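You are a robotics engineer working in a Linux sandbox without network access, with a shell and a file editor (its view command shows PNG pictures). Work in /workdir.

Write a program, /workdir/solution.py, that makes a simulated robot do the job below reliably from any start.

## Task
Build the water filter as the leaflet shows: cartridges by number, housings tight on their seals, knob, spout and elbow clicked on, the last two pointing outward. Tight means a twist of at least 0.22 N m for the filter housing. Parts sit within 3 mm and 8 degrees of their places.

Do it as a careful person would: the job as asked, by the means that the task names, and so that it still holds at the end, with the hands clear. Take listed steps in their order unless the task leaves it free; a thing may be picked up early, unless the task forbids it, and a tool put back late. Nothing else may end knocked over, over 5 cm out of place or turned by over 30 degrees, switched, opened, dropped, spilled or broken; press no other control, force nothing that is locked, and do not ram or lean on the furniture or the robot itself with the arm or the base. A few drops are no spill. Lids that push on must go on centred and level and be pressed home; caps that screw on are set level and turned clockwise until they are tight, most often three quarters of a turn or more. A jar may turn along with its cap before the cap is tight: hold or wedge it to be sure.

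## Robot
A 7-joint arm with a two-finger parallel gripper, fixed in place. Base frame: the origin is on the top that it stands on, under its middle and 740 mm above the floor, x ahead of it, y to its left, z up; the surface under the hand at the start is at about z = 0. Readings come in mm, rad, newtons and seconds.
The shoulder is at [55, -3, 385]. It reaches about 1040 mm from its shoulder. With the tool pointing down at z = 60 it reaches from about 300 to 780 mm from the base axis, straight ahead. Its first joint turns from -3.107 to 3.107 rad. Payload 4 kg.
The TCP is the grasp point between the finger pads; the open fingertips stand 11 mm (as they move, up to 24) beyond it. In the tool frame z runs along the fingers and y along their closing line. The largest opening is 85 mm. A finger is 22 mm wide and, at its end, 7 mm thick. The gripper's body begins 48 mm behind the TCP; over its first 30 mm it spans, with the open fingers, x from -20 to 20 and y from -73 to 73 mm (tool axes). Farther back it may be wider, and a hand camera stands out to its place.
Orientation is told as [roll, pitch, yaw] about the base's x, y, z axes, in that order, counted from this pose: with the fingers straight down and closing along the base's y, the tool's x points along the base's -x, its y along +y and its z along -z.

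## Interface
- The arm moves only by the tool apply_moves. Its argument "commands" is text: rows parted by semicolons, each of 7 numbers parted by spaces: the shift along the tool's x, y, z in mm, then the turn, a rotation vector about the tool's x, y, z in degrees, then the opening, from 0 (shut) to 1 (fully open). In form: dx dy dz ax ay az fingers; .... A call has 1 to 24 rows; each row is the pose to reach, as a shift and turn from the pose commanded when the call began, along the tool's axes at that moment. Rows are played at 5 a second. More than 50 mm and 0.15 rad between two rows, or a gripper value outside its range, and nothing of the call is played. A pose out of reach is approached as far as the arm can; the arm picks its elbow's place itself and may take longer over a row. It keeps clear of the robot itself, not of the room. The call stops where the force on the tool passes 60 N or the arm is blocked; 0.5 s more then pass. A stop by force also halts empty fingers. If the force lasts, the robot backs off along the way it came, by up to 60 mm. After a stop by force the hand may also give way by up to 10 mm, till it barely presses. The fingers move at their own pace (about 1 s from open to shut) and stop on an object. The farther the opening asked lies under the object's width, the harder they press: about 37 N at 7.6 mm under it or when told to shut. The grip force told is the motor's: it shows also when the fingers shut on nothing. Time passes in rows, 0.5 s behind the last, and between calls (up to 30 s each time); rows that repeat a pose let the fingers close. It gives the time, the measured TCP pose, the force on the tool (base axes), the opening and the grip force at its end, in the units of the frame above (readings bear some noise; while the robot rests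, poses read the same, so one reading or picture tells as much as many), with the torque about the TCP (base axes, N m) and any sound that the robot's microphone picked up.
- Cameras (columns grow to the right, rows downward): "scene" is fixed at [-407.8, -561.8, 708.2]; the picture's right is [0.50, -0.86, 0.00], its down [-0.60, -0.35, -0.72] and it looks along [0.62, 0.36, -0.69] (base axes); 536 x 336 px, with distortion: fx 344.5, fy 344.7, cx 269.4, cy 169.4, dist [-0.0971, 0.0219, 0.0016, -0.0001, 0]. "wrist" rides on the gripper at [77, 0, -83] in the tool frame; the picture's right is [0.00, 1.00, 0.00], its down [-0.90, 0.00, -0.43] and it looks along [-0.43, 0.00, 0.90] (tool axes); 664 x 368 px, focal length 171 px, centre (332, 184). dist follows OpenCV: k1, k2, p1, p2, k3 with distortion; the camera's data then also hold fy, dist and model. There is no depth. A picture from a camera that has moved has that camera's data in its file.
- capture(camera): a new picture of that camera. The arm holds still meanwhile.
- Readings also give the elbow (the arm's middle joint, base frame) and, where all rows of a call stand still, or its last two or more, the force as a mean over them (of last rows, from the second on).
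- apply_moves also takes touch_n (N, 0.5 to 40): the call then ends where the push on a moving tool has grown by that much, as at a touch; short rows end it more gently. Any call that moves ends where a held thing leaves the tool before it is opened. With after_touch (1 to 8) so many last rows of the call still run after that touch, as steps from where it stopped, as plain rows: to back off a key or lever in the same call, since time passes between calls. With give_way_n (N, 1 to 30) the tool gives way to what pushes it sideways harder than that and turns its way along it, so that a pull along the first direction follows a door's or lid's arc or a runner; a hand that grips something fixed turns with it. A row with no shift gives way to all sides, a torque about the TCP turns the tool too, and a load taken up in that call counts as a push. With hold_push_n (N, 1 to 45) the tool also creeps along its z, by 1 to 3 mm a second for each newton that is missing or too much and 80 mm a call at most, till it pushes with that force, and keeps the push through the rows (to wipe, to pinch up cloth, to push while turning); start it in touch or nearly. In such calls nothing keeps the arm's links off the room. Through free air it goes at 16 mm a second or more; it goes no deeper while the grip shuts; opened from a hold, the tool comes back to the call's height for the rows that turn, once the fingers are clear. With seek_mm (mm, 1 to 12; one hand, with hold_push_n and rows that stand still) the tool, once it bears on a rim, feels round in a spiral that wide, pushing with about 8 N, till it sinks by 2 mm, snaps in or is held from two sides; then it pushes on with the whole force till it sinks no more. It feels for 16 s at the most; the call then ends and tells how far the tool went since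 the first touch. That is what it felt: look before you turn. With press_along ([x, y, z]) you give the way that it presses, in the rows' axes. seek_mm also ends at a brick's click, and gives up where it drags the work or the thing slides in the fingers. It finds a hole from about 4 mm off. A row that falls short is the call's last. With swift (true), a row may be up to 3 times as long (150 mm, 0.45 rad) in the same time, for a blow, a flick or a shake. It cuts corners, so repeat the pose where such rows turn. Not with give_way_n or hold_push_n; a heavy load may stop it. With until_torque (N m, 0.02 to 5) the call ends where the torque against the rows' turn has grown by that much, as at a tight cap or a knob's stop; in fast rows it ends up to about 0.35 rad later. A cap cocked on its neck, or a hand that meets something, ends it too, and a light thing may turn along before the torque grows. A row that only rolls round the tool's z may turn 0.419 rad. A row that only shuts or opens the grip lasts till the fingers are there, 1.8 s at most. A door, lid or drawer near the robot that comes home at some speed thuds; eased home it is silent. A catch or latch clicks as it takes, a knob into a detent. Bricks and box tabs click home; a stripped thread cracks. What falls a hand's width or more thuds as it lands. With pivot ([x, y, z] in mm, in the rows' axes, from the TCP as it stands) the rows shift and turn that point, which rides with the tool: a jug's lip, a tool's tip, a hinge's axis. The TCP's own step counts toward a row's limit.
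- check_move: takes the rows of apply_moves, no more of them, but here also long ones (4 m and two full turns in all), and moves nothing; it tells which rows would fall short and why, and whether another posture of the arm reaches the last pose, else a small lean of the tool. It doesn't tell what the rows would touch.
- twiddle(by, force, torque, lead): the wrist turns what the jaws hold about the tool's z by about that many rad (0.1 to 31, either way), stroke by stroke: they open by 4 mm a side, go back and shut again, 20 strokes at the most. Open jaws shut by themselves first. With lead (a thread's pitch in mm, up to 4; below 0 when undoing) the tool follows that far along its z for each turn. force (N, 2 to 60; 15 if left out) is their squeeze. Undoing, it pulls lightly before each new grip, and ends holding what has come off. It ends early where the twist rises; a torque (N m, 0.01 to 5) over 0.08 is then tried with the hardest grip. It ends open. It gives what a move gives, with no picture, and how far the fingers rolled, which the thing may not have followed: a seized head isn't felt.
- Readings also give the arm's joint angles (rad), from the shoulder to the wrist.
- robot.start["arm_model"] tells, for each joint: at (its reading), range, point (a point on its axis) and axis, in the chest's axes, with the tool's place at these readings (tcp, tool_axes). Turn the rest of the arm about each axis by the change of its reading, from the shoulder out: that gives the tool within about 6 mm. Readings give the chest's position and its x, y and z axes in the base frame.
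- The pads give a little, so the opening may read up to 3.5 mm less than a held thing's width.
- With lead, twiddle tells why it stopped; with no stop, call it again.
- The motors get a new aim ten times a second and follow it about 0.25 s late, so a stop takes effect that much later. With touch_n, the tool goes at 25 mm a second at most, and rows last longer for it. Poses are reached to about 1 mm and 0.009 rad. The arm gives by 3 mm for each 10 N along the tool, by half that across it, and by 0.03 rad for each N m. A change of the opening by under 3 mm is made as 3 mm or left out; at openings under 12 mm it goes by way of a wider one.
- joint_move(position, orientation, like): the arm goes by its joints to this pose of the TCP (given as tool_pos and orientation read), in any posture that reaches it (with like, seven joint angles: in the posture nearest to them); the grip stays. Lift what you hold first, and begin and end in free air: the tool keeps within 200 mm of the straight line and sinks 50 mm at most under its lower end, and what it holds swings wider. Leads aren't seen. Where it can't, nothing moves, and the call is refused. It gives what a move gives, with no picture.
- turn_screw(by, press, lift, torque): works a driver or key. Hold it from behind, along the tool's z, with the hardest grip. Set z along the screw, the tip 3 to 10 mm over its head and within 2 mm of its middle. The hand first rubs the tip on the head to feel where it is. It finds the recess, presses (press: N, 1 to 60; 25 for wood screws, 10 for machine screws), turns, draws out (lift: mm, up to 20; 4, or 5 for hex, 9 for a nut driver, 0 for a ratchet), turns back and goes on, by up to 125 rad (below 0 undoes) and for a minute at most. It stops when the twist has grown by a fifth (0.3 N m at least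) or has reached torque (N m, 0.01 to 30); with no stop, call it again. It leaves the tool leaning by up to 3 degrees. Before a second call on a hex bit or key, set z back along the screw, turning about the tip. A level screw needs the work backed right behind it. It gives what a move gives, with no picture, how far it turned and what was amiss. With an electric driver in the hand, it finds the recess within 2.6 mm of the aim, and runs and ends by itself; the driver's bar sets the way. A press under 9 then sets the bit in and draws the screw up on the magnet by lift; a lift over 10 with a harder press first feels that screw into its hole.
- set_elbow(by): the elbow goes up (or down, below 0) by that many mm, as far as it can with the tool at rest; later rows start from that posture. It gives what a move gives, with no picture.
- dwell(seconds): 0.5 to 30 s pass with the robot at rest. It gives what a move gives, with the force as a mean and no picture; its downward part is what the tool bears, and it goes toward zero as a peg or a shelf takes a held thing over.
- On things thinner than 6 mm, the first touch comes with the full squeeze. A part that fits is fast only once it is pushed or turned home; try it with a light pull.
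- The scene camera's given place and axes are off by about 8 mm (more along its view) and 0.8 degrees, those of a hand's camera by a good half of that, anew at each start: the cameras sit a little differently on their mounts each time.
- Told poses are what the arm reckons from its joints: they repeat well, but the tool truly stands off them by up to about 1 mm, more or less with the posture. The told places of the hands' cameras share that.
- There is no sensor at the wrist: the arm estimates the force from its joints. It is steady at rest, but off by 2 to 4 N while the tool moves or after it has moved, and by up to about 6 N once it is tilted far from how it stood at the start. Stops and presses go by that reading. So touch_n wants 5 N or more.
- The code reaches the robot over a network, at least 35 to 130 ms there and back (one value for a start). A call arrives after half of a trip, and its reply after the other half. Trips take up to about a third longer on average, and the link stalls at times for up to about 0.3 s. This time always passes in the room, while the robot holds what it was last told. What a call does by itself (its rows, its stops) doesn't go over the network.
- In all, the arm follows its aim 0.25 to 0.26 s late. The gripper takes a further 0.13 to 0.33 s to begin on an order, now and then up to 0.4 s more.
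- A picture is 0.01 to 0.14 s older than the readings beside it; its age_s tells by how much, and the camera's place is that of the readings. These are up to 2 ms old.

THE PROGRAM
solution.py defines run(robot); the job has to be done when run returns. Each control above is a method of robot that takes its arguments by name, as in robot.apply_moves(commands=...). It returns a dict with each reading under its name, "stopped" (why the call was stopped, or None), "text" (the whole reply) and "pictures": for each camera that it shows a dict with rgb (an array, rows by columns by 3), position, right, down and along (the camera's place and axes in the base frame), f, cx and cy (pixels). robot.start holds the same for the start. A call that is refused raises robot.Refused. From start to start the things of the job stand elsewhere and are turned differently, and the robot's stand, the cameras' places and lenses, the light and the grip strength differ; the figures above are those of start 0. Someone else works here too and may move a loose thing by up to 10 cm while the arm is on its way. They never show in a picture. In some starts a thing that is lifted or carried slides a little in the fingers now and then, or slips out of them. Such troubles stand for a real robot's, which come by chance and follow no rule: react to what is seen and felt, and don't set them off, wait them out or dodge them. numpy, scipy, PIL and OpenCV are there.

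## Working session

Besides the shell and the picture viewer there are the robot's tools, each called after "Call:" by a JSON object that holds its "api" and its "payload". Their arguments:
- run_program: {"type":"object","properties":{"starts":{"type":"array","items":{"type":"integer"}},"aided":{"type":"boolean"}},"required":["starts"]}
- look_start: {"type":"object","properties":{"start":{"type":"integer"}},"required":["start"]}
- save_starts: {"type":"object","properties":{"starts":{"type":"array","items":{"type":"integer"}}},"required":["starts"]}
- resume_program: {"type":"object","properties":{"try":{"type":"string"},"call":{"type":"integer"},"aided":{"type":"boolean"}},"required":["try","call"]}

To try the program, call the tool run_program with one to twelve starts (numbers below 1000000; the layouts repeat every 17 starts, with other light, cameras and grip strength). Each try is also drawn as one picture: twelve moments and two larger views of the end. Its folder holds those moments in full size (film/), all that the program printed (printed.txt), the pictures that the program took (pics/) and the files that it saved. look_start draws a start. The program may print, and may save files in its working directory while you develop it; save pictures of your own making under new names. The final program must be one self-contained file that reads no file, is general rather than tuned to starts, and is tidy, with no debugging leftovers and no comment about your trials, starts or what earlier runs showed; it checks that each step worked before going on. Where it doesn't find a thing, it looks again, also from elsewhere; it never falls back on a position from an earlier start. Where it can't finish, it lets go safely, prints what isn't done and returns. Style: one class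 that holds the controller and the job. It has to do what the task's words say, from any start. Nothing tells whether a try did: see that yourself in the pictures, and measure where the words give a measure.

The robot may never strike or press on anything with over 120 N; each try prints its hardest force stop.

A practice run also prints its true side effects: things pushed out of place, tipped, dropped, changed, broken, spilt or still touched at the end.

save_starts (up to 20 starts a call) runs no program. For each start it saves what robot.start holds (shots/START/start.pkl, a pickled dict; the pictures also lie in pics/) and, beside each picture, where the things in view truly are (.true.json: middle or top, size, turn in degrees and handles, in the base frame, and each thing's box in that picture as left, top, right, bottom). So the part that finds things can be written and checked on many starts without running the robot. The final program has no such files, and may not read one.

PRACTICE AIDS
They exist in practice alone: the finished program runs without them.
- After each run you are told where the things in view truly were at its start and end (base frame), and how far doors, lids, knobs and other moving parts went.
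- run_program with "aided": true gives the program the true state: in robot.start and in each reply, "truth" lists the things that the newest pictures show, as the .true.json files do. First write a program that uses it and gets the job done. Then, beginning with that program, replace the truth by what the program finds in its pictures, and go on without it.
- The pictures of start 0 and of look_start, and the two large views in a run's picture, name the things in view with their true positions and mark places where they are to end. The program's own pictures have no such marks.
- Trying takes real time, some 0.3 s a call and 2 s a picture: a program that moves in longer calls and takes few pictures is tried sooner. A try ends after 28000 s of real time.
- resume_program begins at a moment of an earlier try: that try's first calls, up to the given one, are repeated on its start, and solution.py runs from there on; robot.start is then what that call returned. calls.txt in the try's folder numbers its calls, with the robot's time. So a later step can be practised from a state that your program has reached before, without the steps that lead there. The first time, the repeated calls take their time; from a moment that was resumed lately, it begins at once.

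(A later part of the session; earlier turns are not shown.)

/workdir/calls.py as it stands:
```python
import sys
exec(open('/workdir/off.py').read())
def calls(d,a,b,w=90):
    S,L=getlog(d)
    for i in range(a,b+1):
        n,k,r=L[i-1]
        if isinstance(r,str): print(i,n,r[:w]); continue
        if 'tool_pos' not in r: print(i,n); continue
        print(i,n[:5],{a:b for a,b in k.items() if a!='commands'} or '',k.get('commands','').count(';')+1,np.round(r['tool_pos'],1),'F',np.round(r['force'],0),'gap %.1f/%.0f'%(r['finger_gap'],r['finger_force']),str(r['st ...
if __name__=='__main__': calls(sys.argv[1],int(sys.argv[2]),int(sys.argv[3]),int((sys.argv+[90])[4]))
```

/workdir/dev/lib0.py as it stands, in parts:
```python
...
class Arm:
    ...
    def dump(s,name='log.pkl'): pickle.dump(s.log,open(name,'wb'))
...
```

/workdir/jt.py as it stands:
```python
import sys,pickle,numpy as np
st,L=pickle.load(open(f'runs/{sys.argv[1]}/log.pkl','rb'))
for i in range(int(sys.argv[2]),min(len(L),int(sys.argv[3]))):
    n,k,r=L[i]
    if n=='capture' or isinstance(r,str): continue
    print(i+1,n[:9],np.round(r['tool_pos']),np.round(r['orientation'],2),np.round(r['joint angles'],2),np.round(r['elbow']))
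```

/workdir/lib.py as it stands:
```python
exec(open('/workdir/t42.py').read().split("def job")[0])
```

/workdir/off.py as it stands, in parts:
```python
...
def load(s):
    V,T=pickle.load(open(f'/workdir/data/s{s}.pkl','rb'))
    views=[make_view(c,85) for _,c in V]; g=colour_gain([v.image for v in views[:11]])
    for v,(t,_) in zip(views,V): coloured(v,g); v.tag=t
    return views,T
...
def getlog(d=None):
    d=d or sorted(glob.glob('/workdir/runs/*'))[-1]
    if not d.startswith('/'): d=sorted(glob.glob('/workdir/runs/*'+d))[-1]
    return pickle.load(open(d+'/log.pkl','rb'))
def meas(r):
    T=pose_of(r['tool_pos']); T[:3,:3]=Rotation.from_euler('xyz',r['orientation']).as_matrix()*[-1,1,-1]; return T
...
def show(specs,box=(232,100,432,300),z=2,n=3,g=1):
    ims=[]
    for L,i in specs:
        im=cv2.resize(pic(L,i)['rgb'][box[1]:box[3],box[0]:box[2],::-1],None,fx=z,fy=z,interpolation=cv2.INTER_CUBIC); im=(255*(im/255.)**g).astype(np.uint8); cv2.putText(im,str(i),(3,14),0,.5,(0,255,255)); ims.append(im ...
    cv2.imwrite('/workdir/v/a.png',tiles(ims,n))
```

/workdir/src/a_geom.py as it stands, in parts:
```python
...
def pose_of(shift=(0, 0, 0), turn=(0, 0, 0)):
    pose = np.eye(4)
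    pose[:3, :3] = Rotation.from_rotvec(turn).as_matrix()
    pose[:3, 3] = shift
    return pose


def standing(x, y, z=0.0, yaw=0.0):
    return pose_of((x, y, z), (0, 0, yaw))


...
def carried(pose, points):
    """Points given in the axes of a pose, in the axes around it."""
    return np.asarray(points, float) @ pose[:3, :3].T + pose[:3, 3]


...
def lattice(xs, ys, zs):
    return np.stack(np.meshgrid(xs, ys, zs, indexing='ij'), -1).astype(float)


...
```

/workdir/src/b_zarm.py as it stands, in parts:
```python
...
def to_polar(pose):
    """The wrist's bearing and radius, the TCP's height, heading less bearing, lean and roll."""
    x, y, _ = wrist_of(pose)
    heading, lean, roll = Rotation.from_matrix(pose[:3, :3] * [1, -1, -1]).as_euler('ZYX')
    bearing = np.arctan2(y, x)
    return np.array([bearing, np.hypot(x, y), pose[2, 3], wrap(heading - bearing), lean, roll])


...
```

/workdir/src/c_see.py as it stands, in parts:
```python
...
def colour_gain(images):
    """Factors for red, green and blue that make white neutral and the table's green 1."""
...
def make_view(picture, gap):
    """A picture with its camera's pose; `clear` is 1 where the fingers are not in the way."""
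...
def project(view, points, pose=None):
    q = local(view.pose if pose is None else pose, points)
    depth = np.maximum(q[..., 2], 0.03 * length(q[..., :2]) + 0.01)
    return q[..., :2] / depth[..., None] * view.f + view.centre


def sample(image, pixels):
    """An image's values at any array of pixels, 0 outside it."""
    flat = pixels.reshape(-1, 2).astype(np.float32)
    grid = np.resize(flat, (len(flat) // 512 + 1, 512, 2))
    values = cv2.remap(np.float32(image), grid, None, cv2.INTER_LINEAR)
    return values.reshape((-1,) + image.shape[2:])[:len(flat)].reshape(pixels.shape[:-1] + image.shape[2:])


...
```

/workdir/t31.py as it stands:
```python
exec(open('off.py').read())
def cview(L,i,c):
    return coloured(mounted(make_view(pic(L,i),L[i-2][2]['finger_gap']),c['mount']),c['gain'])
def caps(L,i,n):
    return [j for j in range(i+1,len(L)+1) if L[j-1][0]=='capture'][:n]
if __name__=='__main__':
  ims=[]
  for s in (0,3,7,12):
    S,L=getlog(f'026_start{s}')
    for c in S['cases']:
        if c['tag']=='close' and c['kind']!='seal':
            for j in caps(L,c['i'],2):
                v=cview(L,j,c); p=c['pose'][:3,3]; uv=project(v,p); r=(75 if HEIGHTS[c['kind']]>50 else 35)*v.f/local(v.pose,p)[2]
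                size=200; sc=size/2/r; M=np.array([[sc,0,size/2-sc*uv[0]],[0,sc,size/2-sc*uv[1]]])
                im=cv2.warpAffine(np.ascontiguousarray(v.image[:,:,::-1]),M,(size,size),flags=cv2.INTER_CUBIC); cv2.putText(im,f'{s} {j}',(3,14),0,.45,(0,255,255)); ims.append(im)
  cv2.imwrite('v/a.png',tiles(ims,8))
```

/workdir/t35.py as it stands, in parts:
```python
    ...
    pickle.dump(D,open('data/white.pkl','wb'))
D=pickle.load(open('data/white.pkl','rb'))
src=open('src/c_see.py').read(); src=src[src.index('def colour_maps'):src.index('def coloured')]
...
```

View /workdir/v/a.png

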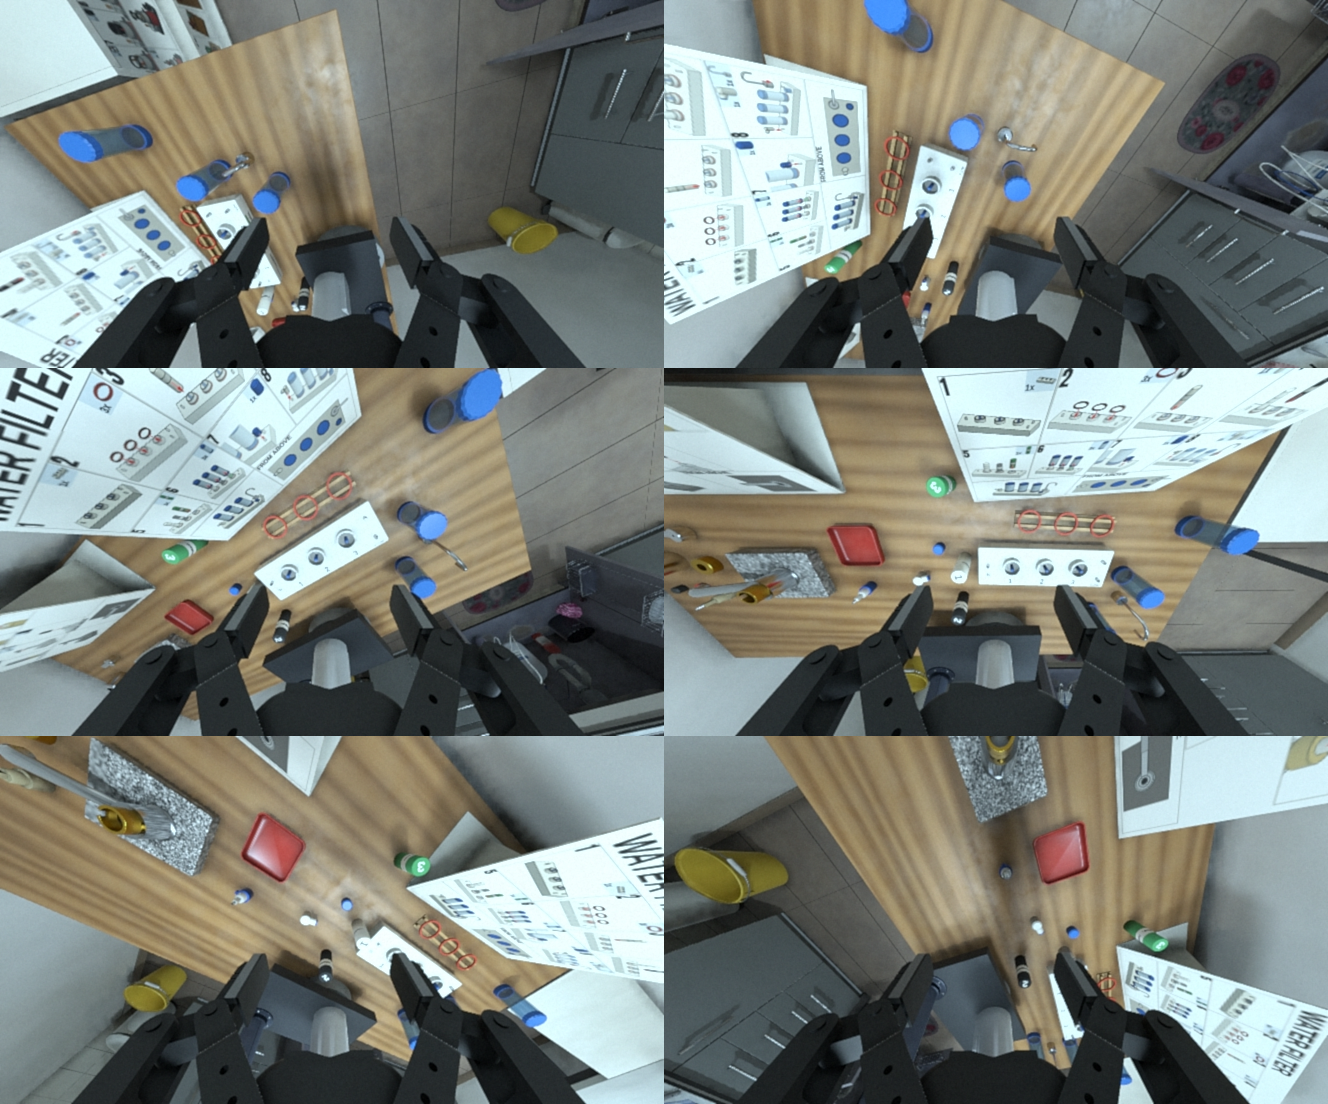

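```bash
cd /workdir && cat > t54.py <<'EOF'
exec(open('/workdir/lib.py').read())
import os,re
out={}
for d in sorted(glob.glob('runs/0*'))[::-1]:
    m=re.fullmatch(r'runs/\d+_start(\d+)',d)
    if not m or int(m[1]) in out or not os.path.exists(d+'/log.pkl'): continue
    S,L=getlog(d[5:])
    idx=[i for i in range(1,min(len(L),56)) if L[i-1][0]=='capture']
    T=[t for i in idx for t in L[i-1][2].get('truth') or [] if 'base' in t['name']]
    if not T or len(idx)<12: continue
    out[int(m[1])]=dict(run=d,pics=[L[i-1][2]['pictures']['wrist'] for i in idx],truth=[L[i-1][2].get('truth') for i in idx],base=standing(*T[0]['centre'][:2],0,np.radians(T[0]['yaw'])))
pickle.dump(out,open('data/sweeps.pkl','wb')); print(sorted(out))
EOF
python t54.py; cat > t55.py <<'EOF'
exec(open('/workdir/lib.py').read())
D=pickle.load(open('data/sweeps.pkl','rb'))
def vw(p): return make_view({**p,'rgb':cv2.imdecode(p['rgb'],1)},85)
rows=[]
for s,d in D.items():
    V=[vw(p) for p in d['pics'][:6]]
    P=carried(d['base'],lattice(np.arange(-130,131,10),(-45,45),[42]).reshape(-1,3))
    c=np.vstack([sample(v.image,project(v,P))[sample(v.clear,project(v,P))>.99] for v in V]); w=np.median(c,0)+4
    g=colour_gain([v.image for v in V])
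    rgb=np.concatenate([v.image[:200:4,::4].reshape(-1,3) for v in V])+4.0
    warm=np.log(rgb[:,0]/rgb[:,2]); wood=np.median(rgb[warm-np.log(w[0]/w[2])>0.35],0)
    ch=lambda c:np.array([np.log(c[0]/c[2]),np.log(c[0]*c[2]/c[1]**2)])
    rows.append(np.r_[s,w.round(),wood.round(),ch(w),ch(1/g)-ch(w),ch(wood)-ch(w),(warm-np.log(w[0]/w[2])>0.35).mean(),np.percentile(warm,85)-ch(w)[0]])
rows=np.array(rows); print(rows[np.argsort(rows[:,7])])
EOF
sed -i 's/^D=pickle/np.set_printoptions(threshold=9999)\nD=pickle/' t55.py; python t55.py | tr -s ' '
```

```text
[0, 1, 2, 3, 4, 5, 6, 7, 8, 9, 10, 11, 12, 13, 14, 15, 16, 104, 107, 108, 111, 112, 115, 118, 201, 202, 203, 204, 205, 206, 207, 208, 209, 210, 211, 212, 213, 214, 215, 216, 217, 229, 230, 231, 232, 233, 234, 235, 236, 237, 238, 239, 240, 241, 242, 243, 244, 245]
[[244. 234. 259. 259. 152. 135. 104. -0.1 -0.1 0.24 0.02 0.48 -0.04 0.31 0.48]
 [202. 236. 244. 250. 154. 121. 93. -0.06 -0.01 0.03 0. 0.56 -0.01 0.31 0.56]
 [235. 235. 247. 247. 159. 130. 95. -0.05 -0.05 0.05 -0.02 0.56 -0.06 0.36 0.58]
 [ 3. 248. 258. 258. 156. 122. 92. -0.04 -0.04 0.04 0.02 0.57 -0. 0.37 0.59]
 [215. 196. 196. 199. 110. 84. 63. -0.01 0.01 0.07 -0.01 0.57 -0.03 0.39 0.59]
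 [213. 218. 220. 221. 149. 116. 87. -0.01 -0.01 0.03 -0. 0.55 -0.03 0.31 0.55]
 [209. 222. 224. 222. 129. 99. 73. -0. -0.02 0.03 -0. 0.57 -0.02 0.4 0.59]
 [112. 246. 244. 245. 180. 139. 104. 0. 0.01 0.04 -0.01 0.55 -0.04 0.31 0.56]
 [104. 253. 252. 253. 183. 139. 101. 0. 0.01 0.07 -0.01 0.59 -0.05 0.36 0.61]
 [ 9. 259. 259. 258. 175. 131. 94. 0. -0. 0.13 -0.01 0.62 -0.04 0.31 0.62]
 [239. 259. 258. 258. 181. 134. 98. 0. 0. 0.1 0.02 0.61 -0.01 0.41 0.64]
 [242. 259. 259. 258. 201. 160. 113. 0. -0. 0.1 -0.07 0.57 -0.12 0.39 0.6 ]
 [115. 259. 259. 257. 167. 127. 93. 0. -0. 0.06 -0.01 0.58 -0.03 0.39 0.61]
 [205. 258. 258. 257. 176. 130. 90. 0.01 -0. 0.17 -0.04 0.66 -0.06 0.54 0.73]
 [ 16. 215. 221. 214. 128. 100. 72. 0.01 -0.06 0.02 0. 0.57 -0.02 0.3 0.56]
 [ 15. 259. 258. 255. 192. 141. 101. 0.01 -0.01 0.12 0.01 0.63 -0.02 0.33 0.64]
 [ 12. 250. 249. 247. 159. 125. 92. 0.01 -0. 0.06 -0.03 0.53 -0.06 0.2 0.48]
 [229. 259. 258. 255. 171. 125. 86. 0.02 -0.01 0.14 -0.01 0.67 -0.05 0.46 0.71]
 [217. 238. 236. 234. 138. 104. 78. 0.02 0. 0.04 -0.01 0.55 -0.01 0.37 0.58]
 [108. 258. 256. 252. 159. 118. 84. 0.02 -0.01 0.06 -0.01 0.61 -0.03 0.4 0.63]
 [ 2. 245. 239. 237. 171. 125. 90. 0.04 0.02 0.05 0.01 0.61 -0.03 0.36 0.61]
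 [208. 249. 246. 239. 172. 129. 86. 0.04 -0.01 0.1 -0.06 0.65 -0.1 0.44 0.68]
 [107. 259. 258. 249. 158. 114. 76. 0.04 -0.04 0.13 -0.01 0.69 -0.04 0.47 0.72]
 [ 1. 237. 234. 228. 138. 105. 75. 0.04 -0.02 0.03 -0.01 0.57 -0.04 0.36 0.58]
 [216. 245. 238. 234. 158. 118. 84. 0.05 0.01 0.05 -0.01 0.59 -0.06 0.2 0.5 ]
 [236. 236. 233. 225. 166. 125. 87. 0.05 -0.02 0.06 -0.01 0.6 -0.06 0.33 0.62]
 [203. 246. 241. 233. 142. 104. 75. 0.05 -0.01 0.03 0.01 0.58 -0. 0.4 0.61]
 [ 11. 239. 233. 225. 140. 103. 73. 0.06 -0.01 0.03 0. 0.59 -0.03 0.4 0.61]
 [207. 258. 254. 243. 163. 118. 84. 0.06 -0.03 0.07 0.02 0.6 0.01 0.37 0.63]
 [ 4. 254. 245. 239. 165. 120. 88. 0.06 0.02 0.05 0.01 0.57 -0.01 0.39 0.6 ]
 [206. 236. 233. 222. 146. 109. 77. 0.06 -0.04 0.03 0. 0.58 -0.02 0.34 0.58]
 [214. 135. 120. 127. 117. 83. 57. 0.06 0.16 0.11 -0.18 0.66 -0.2 0.36 0.66]
 [234. 236. 228. 222. 154. 117. 82. 0.06 0. 0.02 -0.02 0.57 -0.08 0.37 0.59]
 [230. 230. 224. 216. 147. 109. 77. 0.06 -0.01 0.03 -0. 0.58 -0.03 0.31 0.58]
 [231. 245. 240. 230. 155. 116. 82. 0.07 -0.02 0.03 -0. 0.57 -0.04 0.31 0.58]
 [ 13. 257. 256. 241. 155. 115. 79. 0.07 -0.05 0.07 0. 0.61 -0.02 0.38 0.63]
 [238. 233. 225. 217. 135. 99. 70. 0.07 -0. 0.04 -0.01 0.58 -0.03 0.42 0.61]
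 [241. 258. 257. 240. 167. 125. 86. 0.07 -0.06 0.08 0.01 0.59 -0.02 0.37 0.61]
 [111. 203. 198. 187. 139. 104. 73. 0.08 -0.03 0.02 -0. 0.56 -0.04 0.31 0.57]
 [118. 259. 258. 238. 167. 119. 77. 0.08 -0.08 0.13 0.01 0.69 -0.02 0.46 0.72]
 [204. 198. 194. 181. 113. 84. 58. 0.09 -0.05 0.03 0. 0.58 -0.03 0.42 0.61]
 [201. 258. 249. 237. 171. 122. 84. 0.09 -0.02 0.08 0.02 0.62 -0.02 0.39 0.64]
 [ 5. 207. 203. 189. 124. 92. 62. 0.09 -0.06 0.01 0. 0.6 -0.04 0.35 0.6 ]
 [232. 251. 244. 229. 160. 117. 79. 0.09 -0.03 0.06 -0.01 0.61 -0.05 0.41 0.64]
 [211. 192. 180. 173. 138. 101. 71. 0.11 0.02 -0. -0.01 0.56 -0.06 0.24 0.51]
 [ 10. 236. 229. 211. 155. 114. 78. 0.11 -0.05 0.04 0. 0.58 -0.02 0.32 0.59]
 [233. 187. 177. 168. 107. 77. 54. 0.11 0. 0.04 -0.01 0.57 -0.03 0.21 0.52]
 [ 7. 211. 204. 188. 134. 99. 68. 0.11 -0.05 0. 0.01 0.57 -0.02 0.24 0.53]
 [240. 246. 236. 219. 164. 116. 78. 0.12 -0.03 0.05 0.01 0.63 -0.02 0.36 0.64]
 [237. 190. 181. 169. 105. 76. 52. 0.12 -0.02 0.02 -0.01 0.58 -0.04 0.39 0.6 ]
 [245. 217. 208. 192. 143. 104. 70. 0.13 -0.04 0.04 0. 0.59 -0.04 0.25 0.55]
 [243. 259. 248. 228. 156. 108. 71. 0.13 -0.05 0.11 0.03 0.66 -0. 0.44 0.69]
 [ 14. 244. 233. 214. 163. 117. 77. 0.13 -0.04 0.05 -0. 0.62 -0.05 0.38 0.63]
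 [212. 238. 227. 208. 147. 105. 70. 0.13 -0.04 0.05 0.01 0.61 -0.03 0.42 0.63]
 [ 0. 202. 190. 175. 115. 81. 55. 0.14 -0.02 0.03 -0. 0.59 -0.02 0.42 0.62]
 [210. 253. 238. 220. 156. 110. 73. 0.14 -0.02 0.05 -0. 0.62 -0.04 0.4 0.65]
 [ 6. 241. 225. 202. 148. 104. 68. 0.18 -0.04 0.04 -0.01 0.6 -0.03 0.42 0.65]
 [ 8. 227. 206. 187. 131. 88. 59. 0.19 -0. 0.01 0. 0.6 0. 0.42 0.63]]
```

Call:
{"api": "save_starts", "payload": {"starts": [1000,1001,1002,1003,1004,1005,1006,1007,1008,1009,1010,1011,1012,1013,1014,1015,1016,1017,1018,1019]}}

```text
shots/1000: start.pkl, pics/000_scene.true.json, pics/000_wrist.true.json
shots/1001: start.pkl, pics/000_scene.true.json, pics/000_wrist.true.json
shots/1002: start.pkl, pics/000_scene.true.json, pics/000_wrist.true.json
shots/1003: start.pkl, pics/000_scene.true.json, pics/000_wrist.true.json
shots/1004: start.pkl, pics/000_scene.true.json, pics/000_wrist.true.json
shots/1005: start.pkl, pics/000_scene.true.json, pics/000_wrist.true.json
shots/1006: start.pkl, pics/000_scene.true.json, pics/000_wrist.true.json
shots/1007: start.pkl, pics/000_scene.true.json, pics/000_wrist.true.json
shots/1008: start.pkl, pics/000_scene.true.json, pics/000_wrist.true.json
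shots/1009: start.pkl, pics/000_scene.true.json, pics/000_wrist.true.json
shots/1010: start.pkl, pics/000_scene.true.json, pics/000_wrist.true.json
shots/1011: start.pkl, pics/000_scene.true.json, pics/000_wrist.true.json
shots/1012: start.pkl, pics/000_scene.true.json, pics/000_wrist.true.json
shots/1013: start.pkl, pics/000_scene.true.json, pics/000_wrist.true.json
shots/1014: start.pkl, pics/000_scene.true.json, pics/000_wrist.true.json
shots/1015: start.pkl, pics/000_scene.true.json, pics/000_wrist.true.json
shots/1016: start.pkl, pics/000_scene.true.json, pics/000_wrist.true.json
shots/1017: start.pkl, pics/000_scene.true.json, pics/000_wrist.true.json
shots/1018: start.pkl, pics/000_scene.true.json, pics/000_wrist.true.json
shots/1019: start.pkl, pics/000_scene.true.json, pics/000_wrist.true.json
```

```bash
cd /workdir && cat t42.py | head -40; python calls.py 043_start232 318 332 50; python calls.py 043_start232 371 378 50; grep -E "^3[123][0-9] " runs/043_start232/o.txt | cut -c1-120; grep -n Trouble runs/043_start232/o.txt | head -1
```

```text
exec(open('t31.py').read().split("if __name__")[0]); VERB[0]=0
import multiprocessing as mp, os
def runs_by_start(lo='020'):
    R={}
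    for d in sorted(glob.glob('runs/*')):
        if d[5:8]>=lo and os.path.exists(d+'/log.pkl') and os.path.getsize(d+'/log.pkl')>9e6 and ' sure ' in open(d+'/o.txt').read(1500): R[int(d.split('start')[1])]=d[5:]
    return R
def survey_of(d):
    S,L=getlog(d); c=S['cases'][0]
    n=int([l for l in open(f'runs/{d}/o.txt') if ' sure ' in l][0].split()[0])
    idx=[i+1 for i,l in enumerate(L[:n]) if l[0]=='capture']
    T={}
    for j in idx:
        for t in L[j-1][2].get('truth') or []:
            if t['name'] in NAME: T[t['name'],round(t['centre'][0]/8),round(t['centre'][1]/8)]=t
    return [cview(L,j,c) for j in idx],Record(base=c['base'],leaflet=None,rest=None,parts=[],clutter=None,field=None,tried=[]),[tpose(t) for t in T.values()]
def job(a):
    d,kind=a; views,w,T=survey_of(d); w.leaflet=search_leaflet(views,w.base)
    P=[p for k,p in T if k==kind]
    G=guess_parts(views,w,kind,rests_of(kind)[:1]); real=lambda q:min(length((q.pose-p)[:2,3]) for p in P)<12
    other=lambda q:min(length((q.pose-p)[:2,3]) for p in P)>30
    v=nearest_views(views,P[0][:3,3],8); 
    r=np.median([np.log((sample(u.image,project(u,carried(P[0],circle(14,100))))+4)*u.gain+.03) for u in v],(0,1))
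    return '%s real %s false %s top %s'%(d,np.round([m for m,q in G if real(q)],2),np.round([m for m,q in G if other(q)][:2],2),r)
if __name__=='__main__':
    with mp.Pool(4) as p: print('\n'.join(p.map(job,[(d,sys.argv[1]) for d in runs_by_start().values()])))
318 apply  2 [321.8  -7.2  29. ] F [-0. -1.  1.] gap 25.9/33  
319 apply  5 [329.6  -6.7  63. ] F [-1. -1. -1.] gap 25.9/32  
320 apply  15 [ 246.7 -147.1  116.1] F [-0. -1.  1.] gap 25.9/33  
321 capture
322 apply  2 [ 248.1 -147.8  115.1] F [-0. -1.  1.] gap 25.9/34  
323 apply  2 [ 248.1 -147.8  115.1] F [-0. -1.  1.] gap 25.9/33  
324 apply {'touch_n': 6} 21 [ 246.8 -147.6   72.5] F [-2. -0.  1.] gap 25.9/32 stopped in row 20: the force on the tool changed b 
325 apply  2 [ 247.8 -147.8   72.3] F [ 0. -0.  0.] gap 40.1/0  
326 apply  5 [ 247.6 -147.6  123.3] F [ 1. -3. -0.] gap 40.1/0  
327 apply  15 [ 244.2 -163.5  200.2] F [-2. -1. -0.] gap 85.2/0  
328 capture
329 apply  24 [ 330.5 -207.   215. ] F [ 0. -1.  0.] gap 85.2/0  
330 apply  16 [ 258.4 -140.6  139.7] F [ 1. -0. -0.] gap 85.2/0  
331 capture
332 capture
371 capture
372 apply  3 [ 256.4 -136.3  105.3] F [-1. -3.  1.] gap 40.3/0  
373 apply {'touch_n': 8} 9 [ 249.5 -147.2   72.8] F [-1. -2.  2.] gap 40.3/0  
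374 apply  2 [ 247.5 -144.3   73. ] F [-3.  6.  2.] gap 26.9/33  
375 apply  5 [ 255.7 -136.3  105. ] F [ -5.  -3. -15.] gap 26.4/33  
376 apply  11 [ 257.5 -144.4  180.5] F [-1. -1.  3.] gap 25.9/33 stopped in row 9: the force on the tool passed its 
377 capture
378 apply  5 [ 257.7 -144.5  225.3] F [-1. -2. -0.] gap 25.9/33  
311 plan elbow 6.88 26 [-0 326.8 27.9 0.08 0.21 0] 1
313 locate elbow 0.75 true [0.8 -0 0] tilt 0 yaw -0 
315 locate elbow 0.71 true [0.5 0.1 0] tilt 0 yaw -0 
321 base 1 [0 0.16]
321 load elbow true [-0.1 -0.3 -0.1] tilt 0 yaw -0
324 probe [0 0] 43.5
331 close 
331 pointing -6.75 true [0.4 -1.4 1] tilt 0 yaw -5
332 TROUBLE 0 [258.4 -140.6 139.7] [253 -144 61] tilt 0;
121:Trouble: the elbow does not sit as it should
```

```bash
cd /workdir && cat > t56.py <<'EOF'
exec(open('/workdir/lib.py').read())
S,L=getlog(sys.argv[1]); i=int(sys.argv[2])
prev=[l[2] for l in L[:i-1] if 'tool_pos' in l[2]][-1]; H=meas(prev)
print('start',H[:3,3],to_polar(H),prev['joint angles'],prev['elbow'])
for row in L[i-1][1]['commands'].split(';'):
    r=np.array(row.split(),float); T=H@pose_of(r[:3],np.radians(r[3:6])); print(T[:3,3].round(),to_polar(T))
r=L[i-1][2]; print('end',r['tool_pos'],to_polar(meas(r)),r['joint angles'],r['elbow'],r['stopped'])
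EOF
python t56.py 043_start232 376; python t56.py 043_start232 375|head -1; python - <<'EOF'
exec(open('/workdir/lib.py').read())
S,L=getlog('043_start232')
show([(L,i) for i in (328,331,369,371,377,427)],box=(132,20,532,300),z=1.1,n=3)
EOF
python calls.py 043_start232 427 444 50
```

```text
start [ 255.7 -136.3  105. ] [ -0.17 269.3  105.     0.48   0.32  -0.21] [0.166, 0.737, 0.459, 2.459, 0.239, 0.173, 0.318] [342.0, 41.1, 694.1]
[ 256. -136.  116.] [ -0.17 269.3  115.73   0.48   0.32  -0.21]
[ 256. -136.  137.] [ -0.17 269.3  137.18   0.48   0.32  -0.21]
[ 256. -136.  166.] [ -0.17 269.3  166.17   0.48   0.32  -0.21]
[ 256. -136.  195.] [ -0.17 269.3  195.17   0.48   0.32  -0.21]
[ 255. -140.  204.] [ -0.25 279.23 204.     0.61   0.32  -0.13]
[ 247. -147.  204.] [ -0.37 293.55 204.     0.81   0.31  -0.  ]
[ 247. -147.  175.] [ -0.37 293.64 175.18   0.81   0.31  -0.  ]
[ 247. -147.  146.] [ -0.37 293.64 146.18   0.81   0.31  -0.  ]
[ 247. -147.  125.] [ -0.37 293.64 124.73   0.81   0.31  -0.  ]
[ 247. -147.  114.] [ -0.37 293.64 114.     0.81   0.31  -0.  ]
[ 247. -147.  114.] [ -0.37 293.64 114.     0.81   0.31  -0.  ]
end [257.5, -144.4, 180.5] [ -0.3  301.87 180.5    0.75   0.35  -0.03] [-0.002, 0.469, 0.4, 2.314, 0.171, 0.611, 0.679] [252.9, -6.2, 759.0] stopped in row 9: the force on the tool passed its limit at 60 N (the readings are from after the stop); the commanded pose is now the measured one
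start [ 247.5 -144.3   73. ] [ -0.19 263.79  73.     0.51   0.33  -0.22] [0.14, 0.869, 0.456, 2.471, 0.243, 0.035, 0.305] [381.0, 38.9, 653.9]
427 capture
428 apply  3 [ 255.8 -149.4  115.1] F [15.  6.  6.] gap 25.7/33  
429 apply  3 [ 251.4 -150.7  113.6] F [18.  4.  5.] gap 25.7/33  
430 apply {'touch_n': 6} 21 [ 251.6 -150.6  113.6] F [ 0. -2.  1.] gap 25.7/33 stopped in row 3: the force on the tool changed by 
431 apply  3 [ 251.6 -150.6  136.2] F [-0. -1.  1.] gap 25.7/33  
432 apply  3 [ 250.4 -146.6  136.3] F [ 3. -1.  1.] gap 25.7/33  
433 apply {'touch_n': 6} 24 [ 250.3 -146.2  121.2] F [ 0. -0.  1.] gap 25.7/33 stopped in row 9: the force on the tool changed by 
434 apply  3 [ 249.7 -146.4  144. ] F [ 3. -0. -1.] gap 25.7/33  
435 apply  3 [ 251.3 -150.1  144.5] F [2. 1. 0.] gap 25.7/32  
436 apply {'touch_n': 6} 24 [ 251.4 -150.5   90.4] F [-0. -0.  1.] gap 25.7/33 stopped in row 24: the force on the tool changed b 
437 apply  2 [ 251.4 -150.5   90.4] F [-0. -1.  1.] gap 40.3/0  
438 apply  5 [ 251.1 -150.3  140.6] F [-1. -1. -2.] gap 40.3/0  
439 apply  15 [ 243.5 -165.3  199.8] F [ 0. -1.  1.] gap 84.7/0  
440 capture
441 apply  24 [ 329.7 -207.4  215.5] F [ 0. -0.  0.] gap 85.2/0  
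442 apply  15 [ 262.2 -143.7  139.8] F [-0. -1.  0.] gap 84.7/0  
443 capture
444 capture
```

View /workdir/v/a.png

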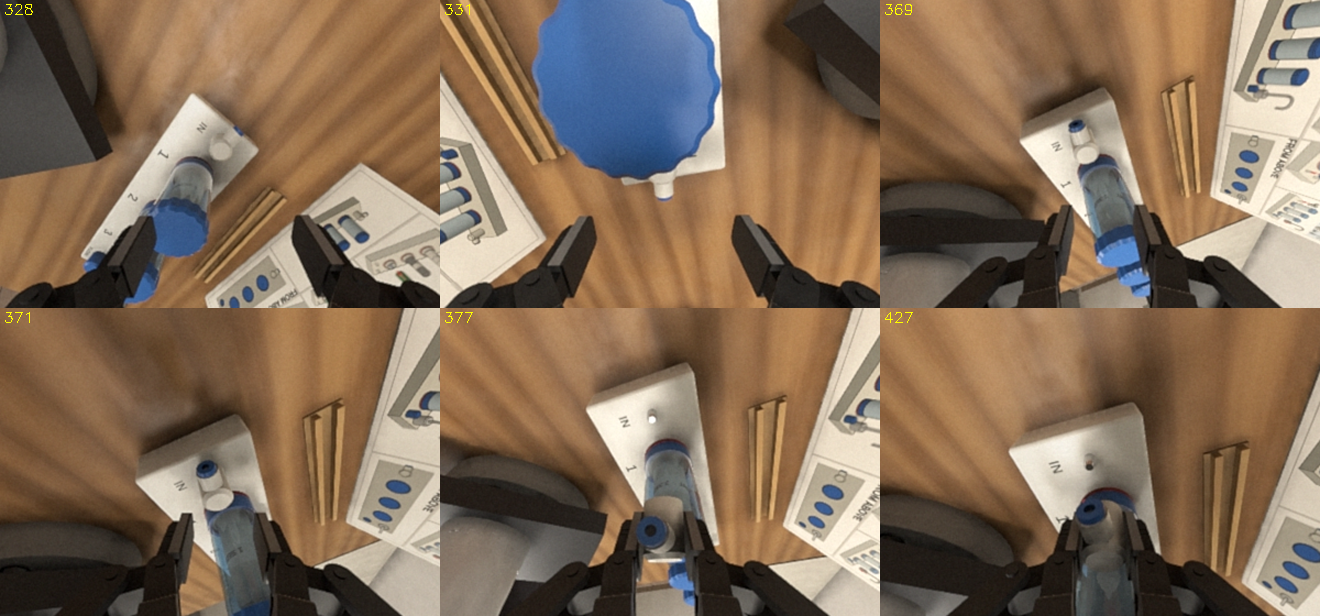

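```bash
cd /workdir && grep -E "^(4|5)[0-9][0-9] base" runs/043_start232/o.txt; python - <<'EOF'
import glob,re
for f in sorted(glob.glob('runs/0[34][2345]_start2*/o.txt')):
    t=open(f).read().split('\n'); o=[]
    for l in t:
        if 'plan elbow' in l: o.append('|'+re.sub(r'\[\S+ \S+ \S+ \S+ (\S+ \S+)\] 1',r'<\1>',l.split('elbow')[1]) if l.endswith('1') else '|st')
        if 'load elbow' in l: o.append('L'+l.split('yaw')[-1])
        if 'pointing' in l: o.append('P %s/%s'%(l.split()[2],l.split('yaw')[-1]))
        if 'DONE' in l: o.append(re.search(r'elb \S+',l)[0])
    print(f[5:17],*o)
EOF
grep -B22 -A3 Trouble runs/043_start242/o.txt | cut -c1-110; grep -B4 -A2 Trouble runs/043_start237/o.txt | cut -c1-160
```

```text
408 base 0.45 [-0.14 9.3]
427 base 0.98 [-0 0.21]
472 base 0.43 [6.71 -3.32]
538 base 0.45 [0.18 0.05]
032_start2/o | 8.1 [25 0 26] <0.1 0.21> |st |st |st |st elb 280/t90/y7
034_start201 | 4.99 [25 0 26] <0 0> L -1 P -1.23/ -1 elb 1/y-1
034_start202 |st | 4.89 [25 0 26] <0 0> L 1 P -0.25/ 1 elb 1/y1
034_start203 | 7.01 [25 0 26] <0.1 0.1> L -1 P 0.49/ -2 elb 0/y-2
034_start204 |st | 9.82 [25 0 26] <0.1 0.21> L -1 P -8.46/ -1 | 10.3 [25 0 26] <0.1 0.21> L -2 P -13.7/ -1 elb 1/y-1
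034_start205 | 16.8 [25 0 26] <0.42 0.1> L -3 P -4.81/ -4 elb 0/y-4
034_start206 | 8.11 [25 0 26] <0.1 0.21> L -7 | 5.03 [25 0 26] <0 0> L 0 P 0/ 0 elb 1/y0
034_start207 | 14.6 [25 0 26] <0 0.21> L -0 P -1.29/ -0 elb 1/y0
034_start208 elb 150/y71
035_start208 |st | 10.4 [25 0 26] <0 0.21> L 0 P -1.51/ 0 elb 1/y0
035_start209 | 10.4 [25 0 26] <-0 0.21> L 0 P -0.32/ 0 elb 0/y0
035_start210 | 8.34 [25 0 26] <0.1 0> L -0 P -0.93/ 0 elb 1/y0
035_start211 |st | 5.15 [25 0 26] <0 0> L 0 P -0.31/ 0 elb 0/y0
035_start212 |st |st |st |st | 10.4 [25 0 26] <0 0.21> elb 209/y-18
035_start213 | 5.05 [25 0 26] <0 0> |st | 5.05 [25 0 26] <0 0> L -0 P -0.37/ 1 elb 1/y1
035_start214 | 4.96 [25 0 26] <0 0> |st |st |st elb 92/t90/y-159
035_start215 | 6.41 [25 0 26] <0.1 0.1> L -0 P -0.93/ -0 elb 2/y-1
035_start216 | 8.23 [25 0 26] <0 -0.21> | 6.27 [25 0 26] <0 -0.1> L 0 P 0.34/ -0 elb 1/y0
035_start217 |st | 10.5 [25 0 26] <0 0.21> L 1 P -0.66/ -0 elb 2/y0
042_start229 |st |st | 14.8 [25 0 26] <0 0.21> L -1 P -0.57/ 0 elb 0/y0
042_start230 | 5.58 [0 0 20] <0.21 0> L 1 P 1.53/ 1 elb 1/y1
042_start231 | 6.11 [0 0 20] <0.21 -0> L 0 P -0.24/ 0 elb 1/y1
042_start232 | 7.15 [0 0 20] <0.21 0> L 0 P -1.09/ 0 elb 1/y0
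042_start233 | 12.2 [25 0 26] <0 -0.21> | 5.92 [0 0 20] <0.21 0> L 0 P -0.55/ 0 elb 2/y0
042_start234 |st | 14.7 [25 0 26] <0 0.21> L 1 P -1.58/ -0 elb 1/y1
042_start235 | 5.33 [0 0 20] <0.21 0> L -1 P -0.03/ 0 elb 1/y0
042_start236 |st | 5.51 [0 0 20] <0.21 0> L -0 P -0.52/ -0 elb 0/y0
043_start229 |st | 14.8 16 <0 0.21> L 0 P 0.34/ 0 elb 0/y0
043_start232 | 6.88 26 <0.21 0> L -0 P -6.75/ -5 | 10.5 26 <0.32 -0.24> | 7.15 26 <0.21 0> L -0 P 15.6/ 39 elb 31/t90/y38
043_start237 | 6.98 26 <0.21 0> L 0 P 1.03/ 1 elb 1/y0
043_start238 |st | 13.2 26 <0.42 0> L -0 P -0.69/ -0 elb 0/y0
043_start239 | 20.6 16 <0.42 0.1> L -4 P -3.24/ -4 elb 1/y-4
043_start240 | 12.1 16 <0.1 0.21> L -1 P -0.39/ -1 elb 1/y-1
043_start241 | 18.7 16 <0 0.21> L -1 P -0.6/ -0 elb 0/y0
043_start242 |st | 14.4 16 <0 0.21> L 0 P 0.5/ 1 elb 1/y1
043_start243 | 14.5 16 <0 0.21> L 0 P 0.45/ 1 elb 1/y-1
299 HEARD snap
299 press 0.5 [-8.6 4 25.6] 91.2
300 plan spout 1.55 8 [-0.77 580.3 111.7 1.49 0 0] 1
302 locate spout 0.91 true [0.8 -0.4 -0.9] tilt 0 yaw 0 
304 locate spout 0.88 true [0.5 -0.3 -0.9] tilt 0 yaw -0 
310 base 1 [-0 0.33]
310 load spout true [-10.1 -0 -29.4] tilt 2 yaw 0
313 probe [0 0] 84.6
316 probe [0 4.5] 84.8
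319 probe [0 0] 84.7
322 probe [1.5 0] 84.6
325 probe [-1.5 0] 84.7
328 probe [0 1.5] 84.6
331 probe [0 -1.5] 84.6
334 probe [3 0] 84.7
337 probe [-3 0] 84.7
340 probe [4.5 0] 84.6
343 probe [-4.5 0] 84.7
346 probe [1.5 1.5] 84.6
349 probe [-1.5 1.5] 84.7
352 probe [1.5 -1.5] 84.8
355 probe [-1.5 -1.5] 84.6
Trouble: the spout did not go onto its seat
357 TROUBLE 0 [541.8 -172.9 219.4] [545 -176 145] tilt 1;
365 MOVED gooseneck spout [548 -176 123] [580 -287 65] tilt 0
387 base 0.99 [0.33 1.87]
  3 TEXT apply_moves ['out of reach, approached as far as the arm can: row 7 (row 7: joint 6, 7 at its end (1 is at the shoulder); 
Trouble: the arm did not get where it should
  4 TROUBLE 0 [417.7 -254.8 339.5] [309 -251 19] tilt 0; [248 -317 19] tilt 0; [188 -384 19] tilt 0;
  6 TEXT apply_moves ['out of reach, approached as far as the arm can: row 3 (row 3: joint 6, 7 at its end (1 is at the shoulder); Traceback (most recent call last):
  File "<stdin>", line 8, in <module>
TypeError: 'NoneType' object is not subscriptable
```

```bash
cd /workdir && head -12 runs/043_start237/o.txt | cut -c1-160; python jt.py 043_start237 1 14; python - <<'EOF'
import pickle,glob,numpy as np
np.set_printoptions(precision=2,suppress=True,linewidth=200)
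for s in range(1000,1020):
    S=pickle.load(open(f'/workdir/shots/{s}/start.pkl','rb')); print(s,s%17,np.round(S['tool_pos']),np.array(S['orientation']),np.array(S['joint angles']))
EOF
```

```text
  3 TEXT apply_moves ['out of reach, approached as far as the arm can: row 7 (row 7: joint 6, 7 at its end (1 is at the shoulder); 
Trouble: the arm did not get where it should
  4 TROUBLE 0 [417.7 -254.8 339.5] [309 -251 19] tilt 0; [248 -317 19] tilt 0; [188 -384 19] tilt 0;
  6 TEXT apply_moves ['out of reach, approached as far as the arm can: row 3 (row 3: joint 6, 7 at its end (1 is at the shoulder); 
  7 TEXT apply_moves ['out of reach, approached as far as the arm can: row 2 (row 2: joint 6, 7 at its end (1 is at the shoulder); 
  8 TEXT unwound [-1.24 1.28 -2.09 1.58 1.24 2.06 3.05] [-0.63 0.37 -0.02 1.39 0 1.38 -0]
 34 [3.97 -3.62 -5.65] [0.05 -0.25 -0.34] 0.99 0.13
 60 base 1 [0.12 0.05]
 60 leaflet 0.75
 60 sure housing 1.5 REAL
 60 sure housing 1.41 REAL
 60 sure housing 1.31 REAL
2 set_elbow [523. -18. 340.] [ 0. -0. -0.] [-0.36  0.47 -0.49  1.52  0.23  1.2   2.98] [234. -73. 761.]
3 apply_mov [ 418. -255.  340.] [ 0.   -0.    0.42] [-1.24  1.31 -2.08  1.6   1.26  2.05  3.06] [ 176. -389.  497.]
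5 apply_mov [ 418. -254.  340.] [ 0.   -0.    0.42] [-1.24  1.31 -2.08  1.6   1.26  2.05  3.06] [ 177. -389.  498.]
6 apply_mov [ 417. -252.  354.] [-0.01  0.    0.41] [-1.24  1.28 -2.09  1.58  1.24  2.06  3.05] [ 177. -385.  511.]
7 apply_mov [ 416. -251.  363.] [-0.01  0.    0.41] [-1.24  1.25 -2.08  1.56  1.22  2.05  3.06] [ 174. -382.  521.]
8 joint_mov [ 437. -264.  410.] [-0.    0.    2.53] [-0.63  0.37 -0.02  1.39  0.    1.38 -0.  ] [179. -94. 777.]
9 apply_mov [ 417. -252.  340.] [-0.01  0.    0.42] [-0.33  0.37  0.39  1.65 -0.15  1.15 -1.96] [203. -56. 777.]
10 apply_mov [ -41. -377.  341.] [-0.   0.   1.3] [-1.47  0.27  0.47  1.78 -0.14  1.12  0.15] [  65. -116.  789.]
12 apply_mov [ 194. -366.  340.] [ 0.   -0.    1.92] [-1.04  0.26  0.22  1.78 -0.06  1.11  0.07] [111. -99. 791.]
14 apply_mov [ 379. -223.  340.] [0.   0.   2.53] [-0.67  0.26 -0.08  1.78  0.02  1.1  -0.02] [141. -72. 791.]
1000 14 [ 395. -237.  310.] [0. 0. 0.] [-0.35  0.35  0.36  1.78 -0.14  1.04 -2.38]
1001 15 [459.  21. 355.] [ 0.  0. -0.] [-0.78  0.63 -1.36  1.69  0.63  1.35  2.46]
1002 16 [ 315. -443.  301.] [0. 0. 0.] [-1.01  0.56  0.06  1.44 -0.04  1.15 -2.06]
1003 0 [ -12. -444.  308.] [-0.  0. -0.] [-1.69  0.42  0.06  1.65 -0.03  1.07 -1.38]
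1004 1 [ 472. -270.  363.] [0. 0. 0.] [-0.28  0.49  0.49  1.4  -0.23  1.31 -2.36]
1005 2 [ 161. -431.  310.] [0. 0. 0.] [-1.28  0.41  0.09  1.67 -0.04  1.07 -1.76]
1006 3 [ 451. -227.  296.] [0. 0. 0.] [-0.21  0.46  0.47  1.67 -0.23  1.06 -2.39]
1007 4 [324. 301. 297.] [0. 0. 0.] [ 0.75  0.34 -0.13  1.82  0.05  0.98  2.24]
1008 5 [ -95. -408.  317.] [0. 0. 0.] [-1.88  0.39  0.08  1.67 -0.03  1.08 -1.18]
1009 6 [ 493. -228.  354.] [0. 0. 0.] [-0.21  0.48  0.45  1.43 -0.21  1.28 -2.47]
1010 7 [543.  -0. 333.] [0. 0. 0.] [ 0.73  0.84  1.45  1.51 -0.83  1.52 -2.42]
1011 8 [ 500. -183.  324.] [ 0. -0.  0.] [ 0.03  0.52  0.67  1.54 -0.34  1.2  -2.44]
1012 9 [542.  39. 347.] [ 0. -0.  0.] [-0.45  0.63 -0.93  1.43  0.51  1.33  2.64]
1013 10 [ 459. -215.  357.] [0. 0. 0.] [-0.13  0.41  0.53  1.55 -0.22  1.24 -2.44]
1014 11 [ 518. -166.  324.] [ 0. -0.  0.] [ 0.1   0.55  0.73  1.5  -0.38  1.23 -2.46]
1015 12 [297. 455. 256.] [0. 0. 0.] [ 1.01  0.62 -0.13  1.49  0.09  1.03  1.98]
1016 13 [518. 245. 322.] [0. 0. 0.] [ 0.25  0.6  -0.42  1.35  0.25  1.24  2.46]
1017 14 [ 122. -458.  360.] [0. 0. 0.] [-1.38  0.4   0.08  1.5  -0.03  1.24 -1.67]
1018 15 [312. 326. 297.] [ 0. -0.  0.] [ 0.81  0.37 -0.14  1.78  0.06  0.99  2.17]
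1019 16 [ 347. -414.  310.] [0. 0. 0.] [-0.93  0.54  0.07  1.45 -0.04  1.16 -2.15]
```

```bash
cd /workdir && grep -hE "^ *[0-9]+ base " runs/03[2-5]*_start*/o.txt runs/04[23]*/o.txt | awk '{print int($3*20)/20}' | sort -n | uniq -c; grep -E "^ *[0-9]+ base 0\.[0-8]" runs/03[2-5]*_start*/o.txt runs/04[23]*/o.txt | cut -c6-70 | head -40; cat t31.py | head -20
```

```text
      1 0.4
      2 0.45
      3 0.7
      1 0.8
      2 0.85
      4 0.9
    133 0.95
    627 1
034_start207/o.txt:293 base 0.7 [0 0.16]
035_start215/o.txt:293 base 0.8 [-0 0.31]
035_start217/o.txt:291 base 0.85 [0.01 0.44]
043_start232/o.txt:408 base 0.45 [-0.14 9.3]
043_start232/o.txt:472 base 0.43 [6.71 -3.32]
043_start232/o.txt:538 base 0.45 [0.18 0.05]
043_start241/o.txt:313 base 0.85 [0.02 0.53]
043_start242/o.txt:290 base 0.7 [-0.03 -0.78]
043_start243/o.txt:301 base 0.7 [-0 -0.18]
exec(open('off.py').read())
def cview(L,i,c):
    return coloured(mounted(make_view(pic(L,i),L[i-2][2]['finger_gap']),c['mount']),c['gain'])
def caps(L,i,n):
    return [j for j in range(i+1,len(L)+1) if L[j-1][0]=='capture'][:n]
if __name__=='__main__':
  ims=[]
  for s in (0,3,7,12):
    S,L=getlog(f'026_start{s}')
    for c in S['cases']:
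        if c['tag']=='close' and c['kind']!='seal':
            for j in caps(L,c['i'],2):
                v=cview(L,j,c); p=c['pose'][:3,3]; uv=project(v,p); r=(75 if HEIGHTS[c['kind']]>50 else 35)*v.f/local(v.pose,p)[2]
                size=200; sc=size/2/r; M=np.array([[sc,0,size/2-sc*uv[0]],[0,sc,size/2-sc*uv[1]]])
                im=cv2.warpAffine(np.ascontiguousarray(v.image[:,:,::-1]),M,(size,size),flags=cv2.INTER_CUBIC); cv2.putText(im,f'{s} {j}',(3,14),0,.45,(0,255,255)); ims.append(im)
  cv2.imwrite('v/a.png',tiles(ims,8))
```

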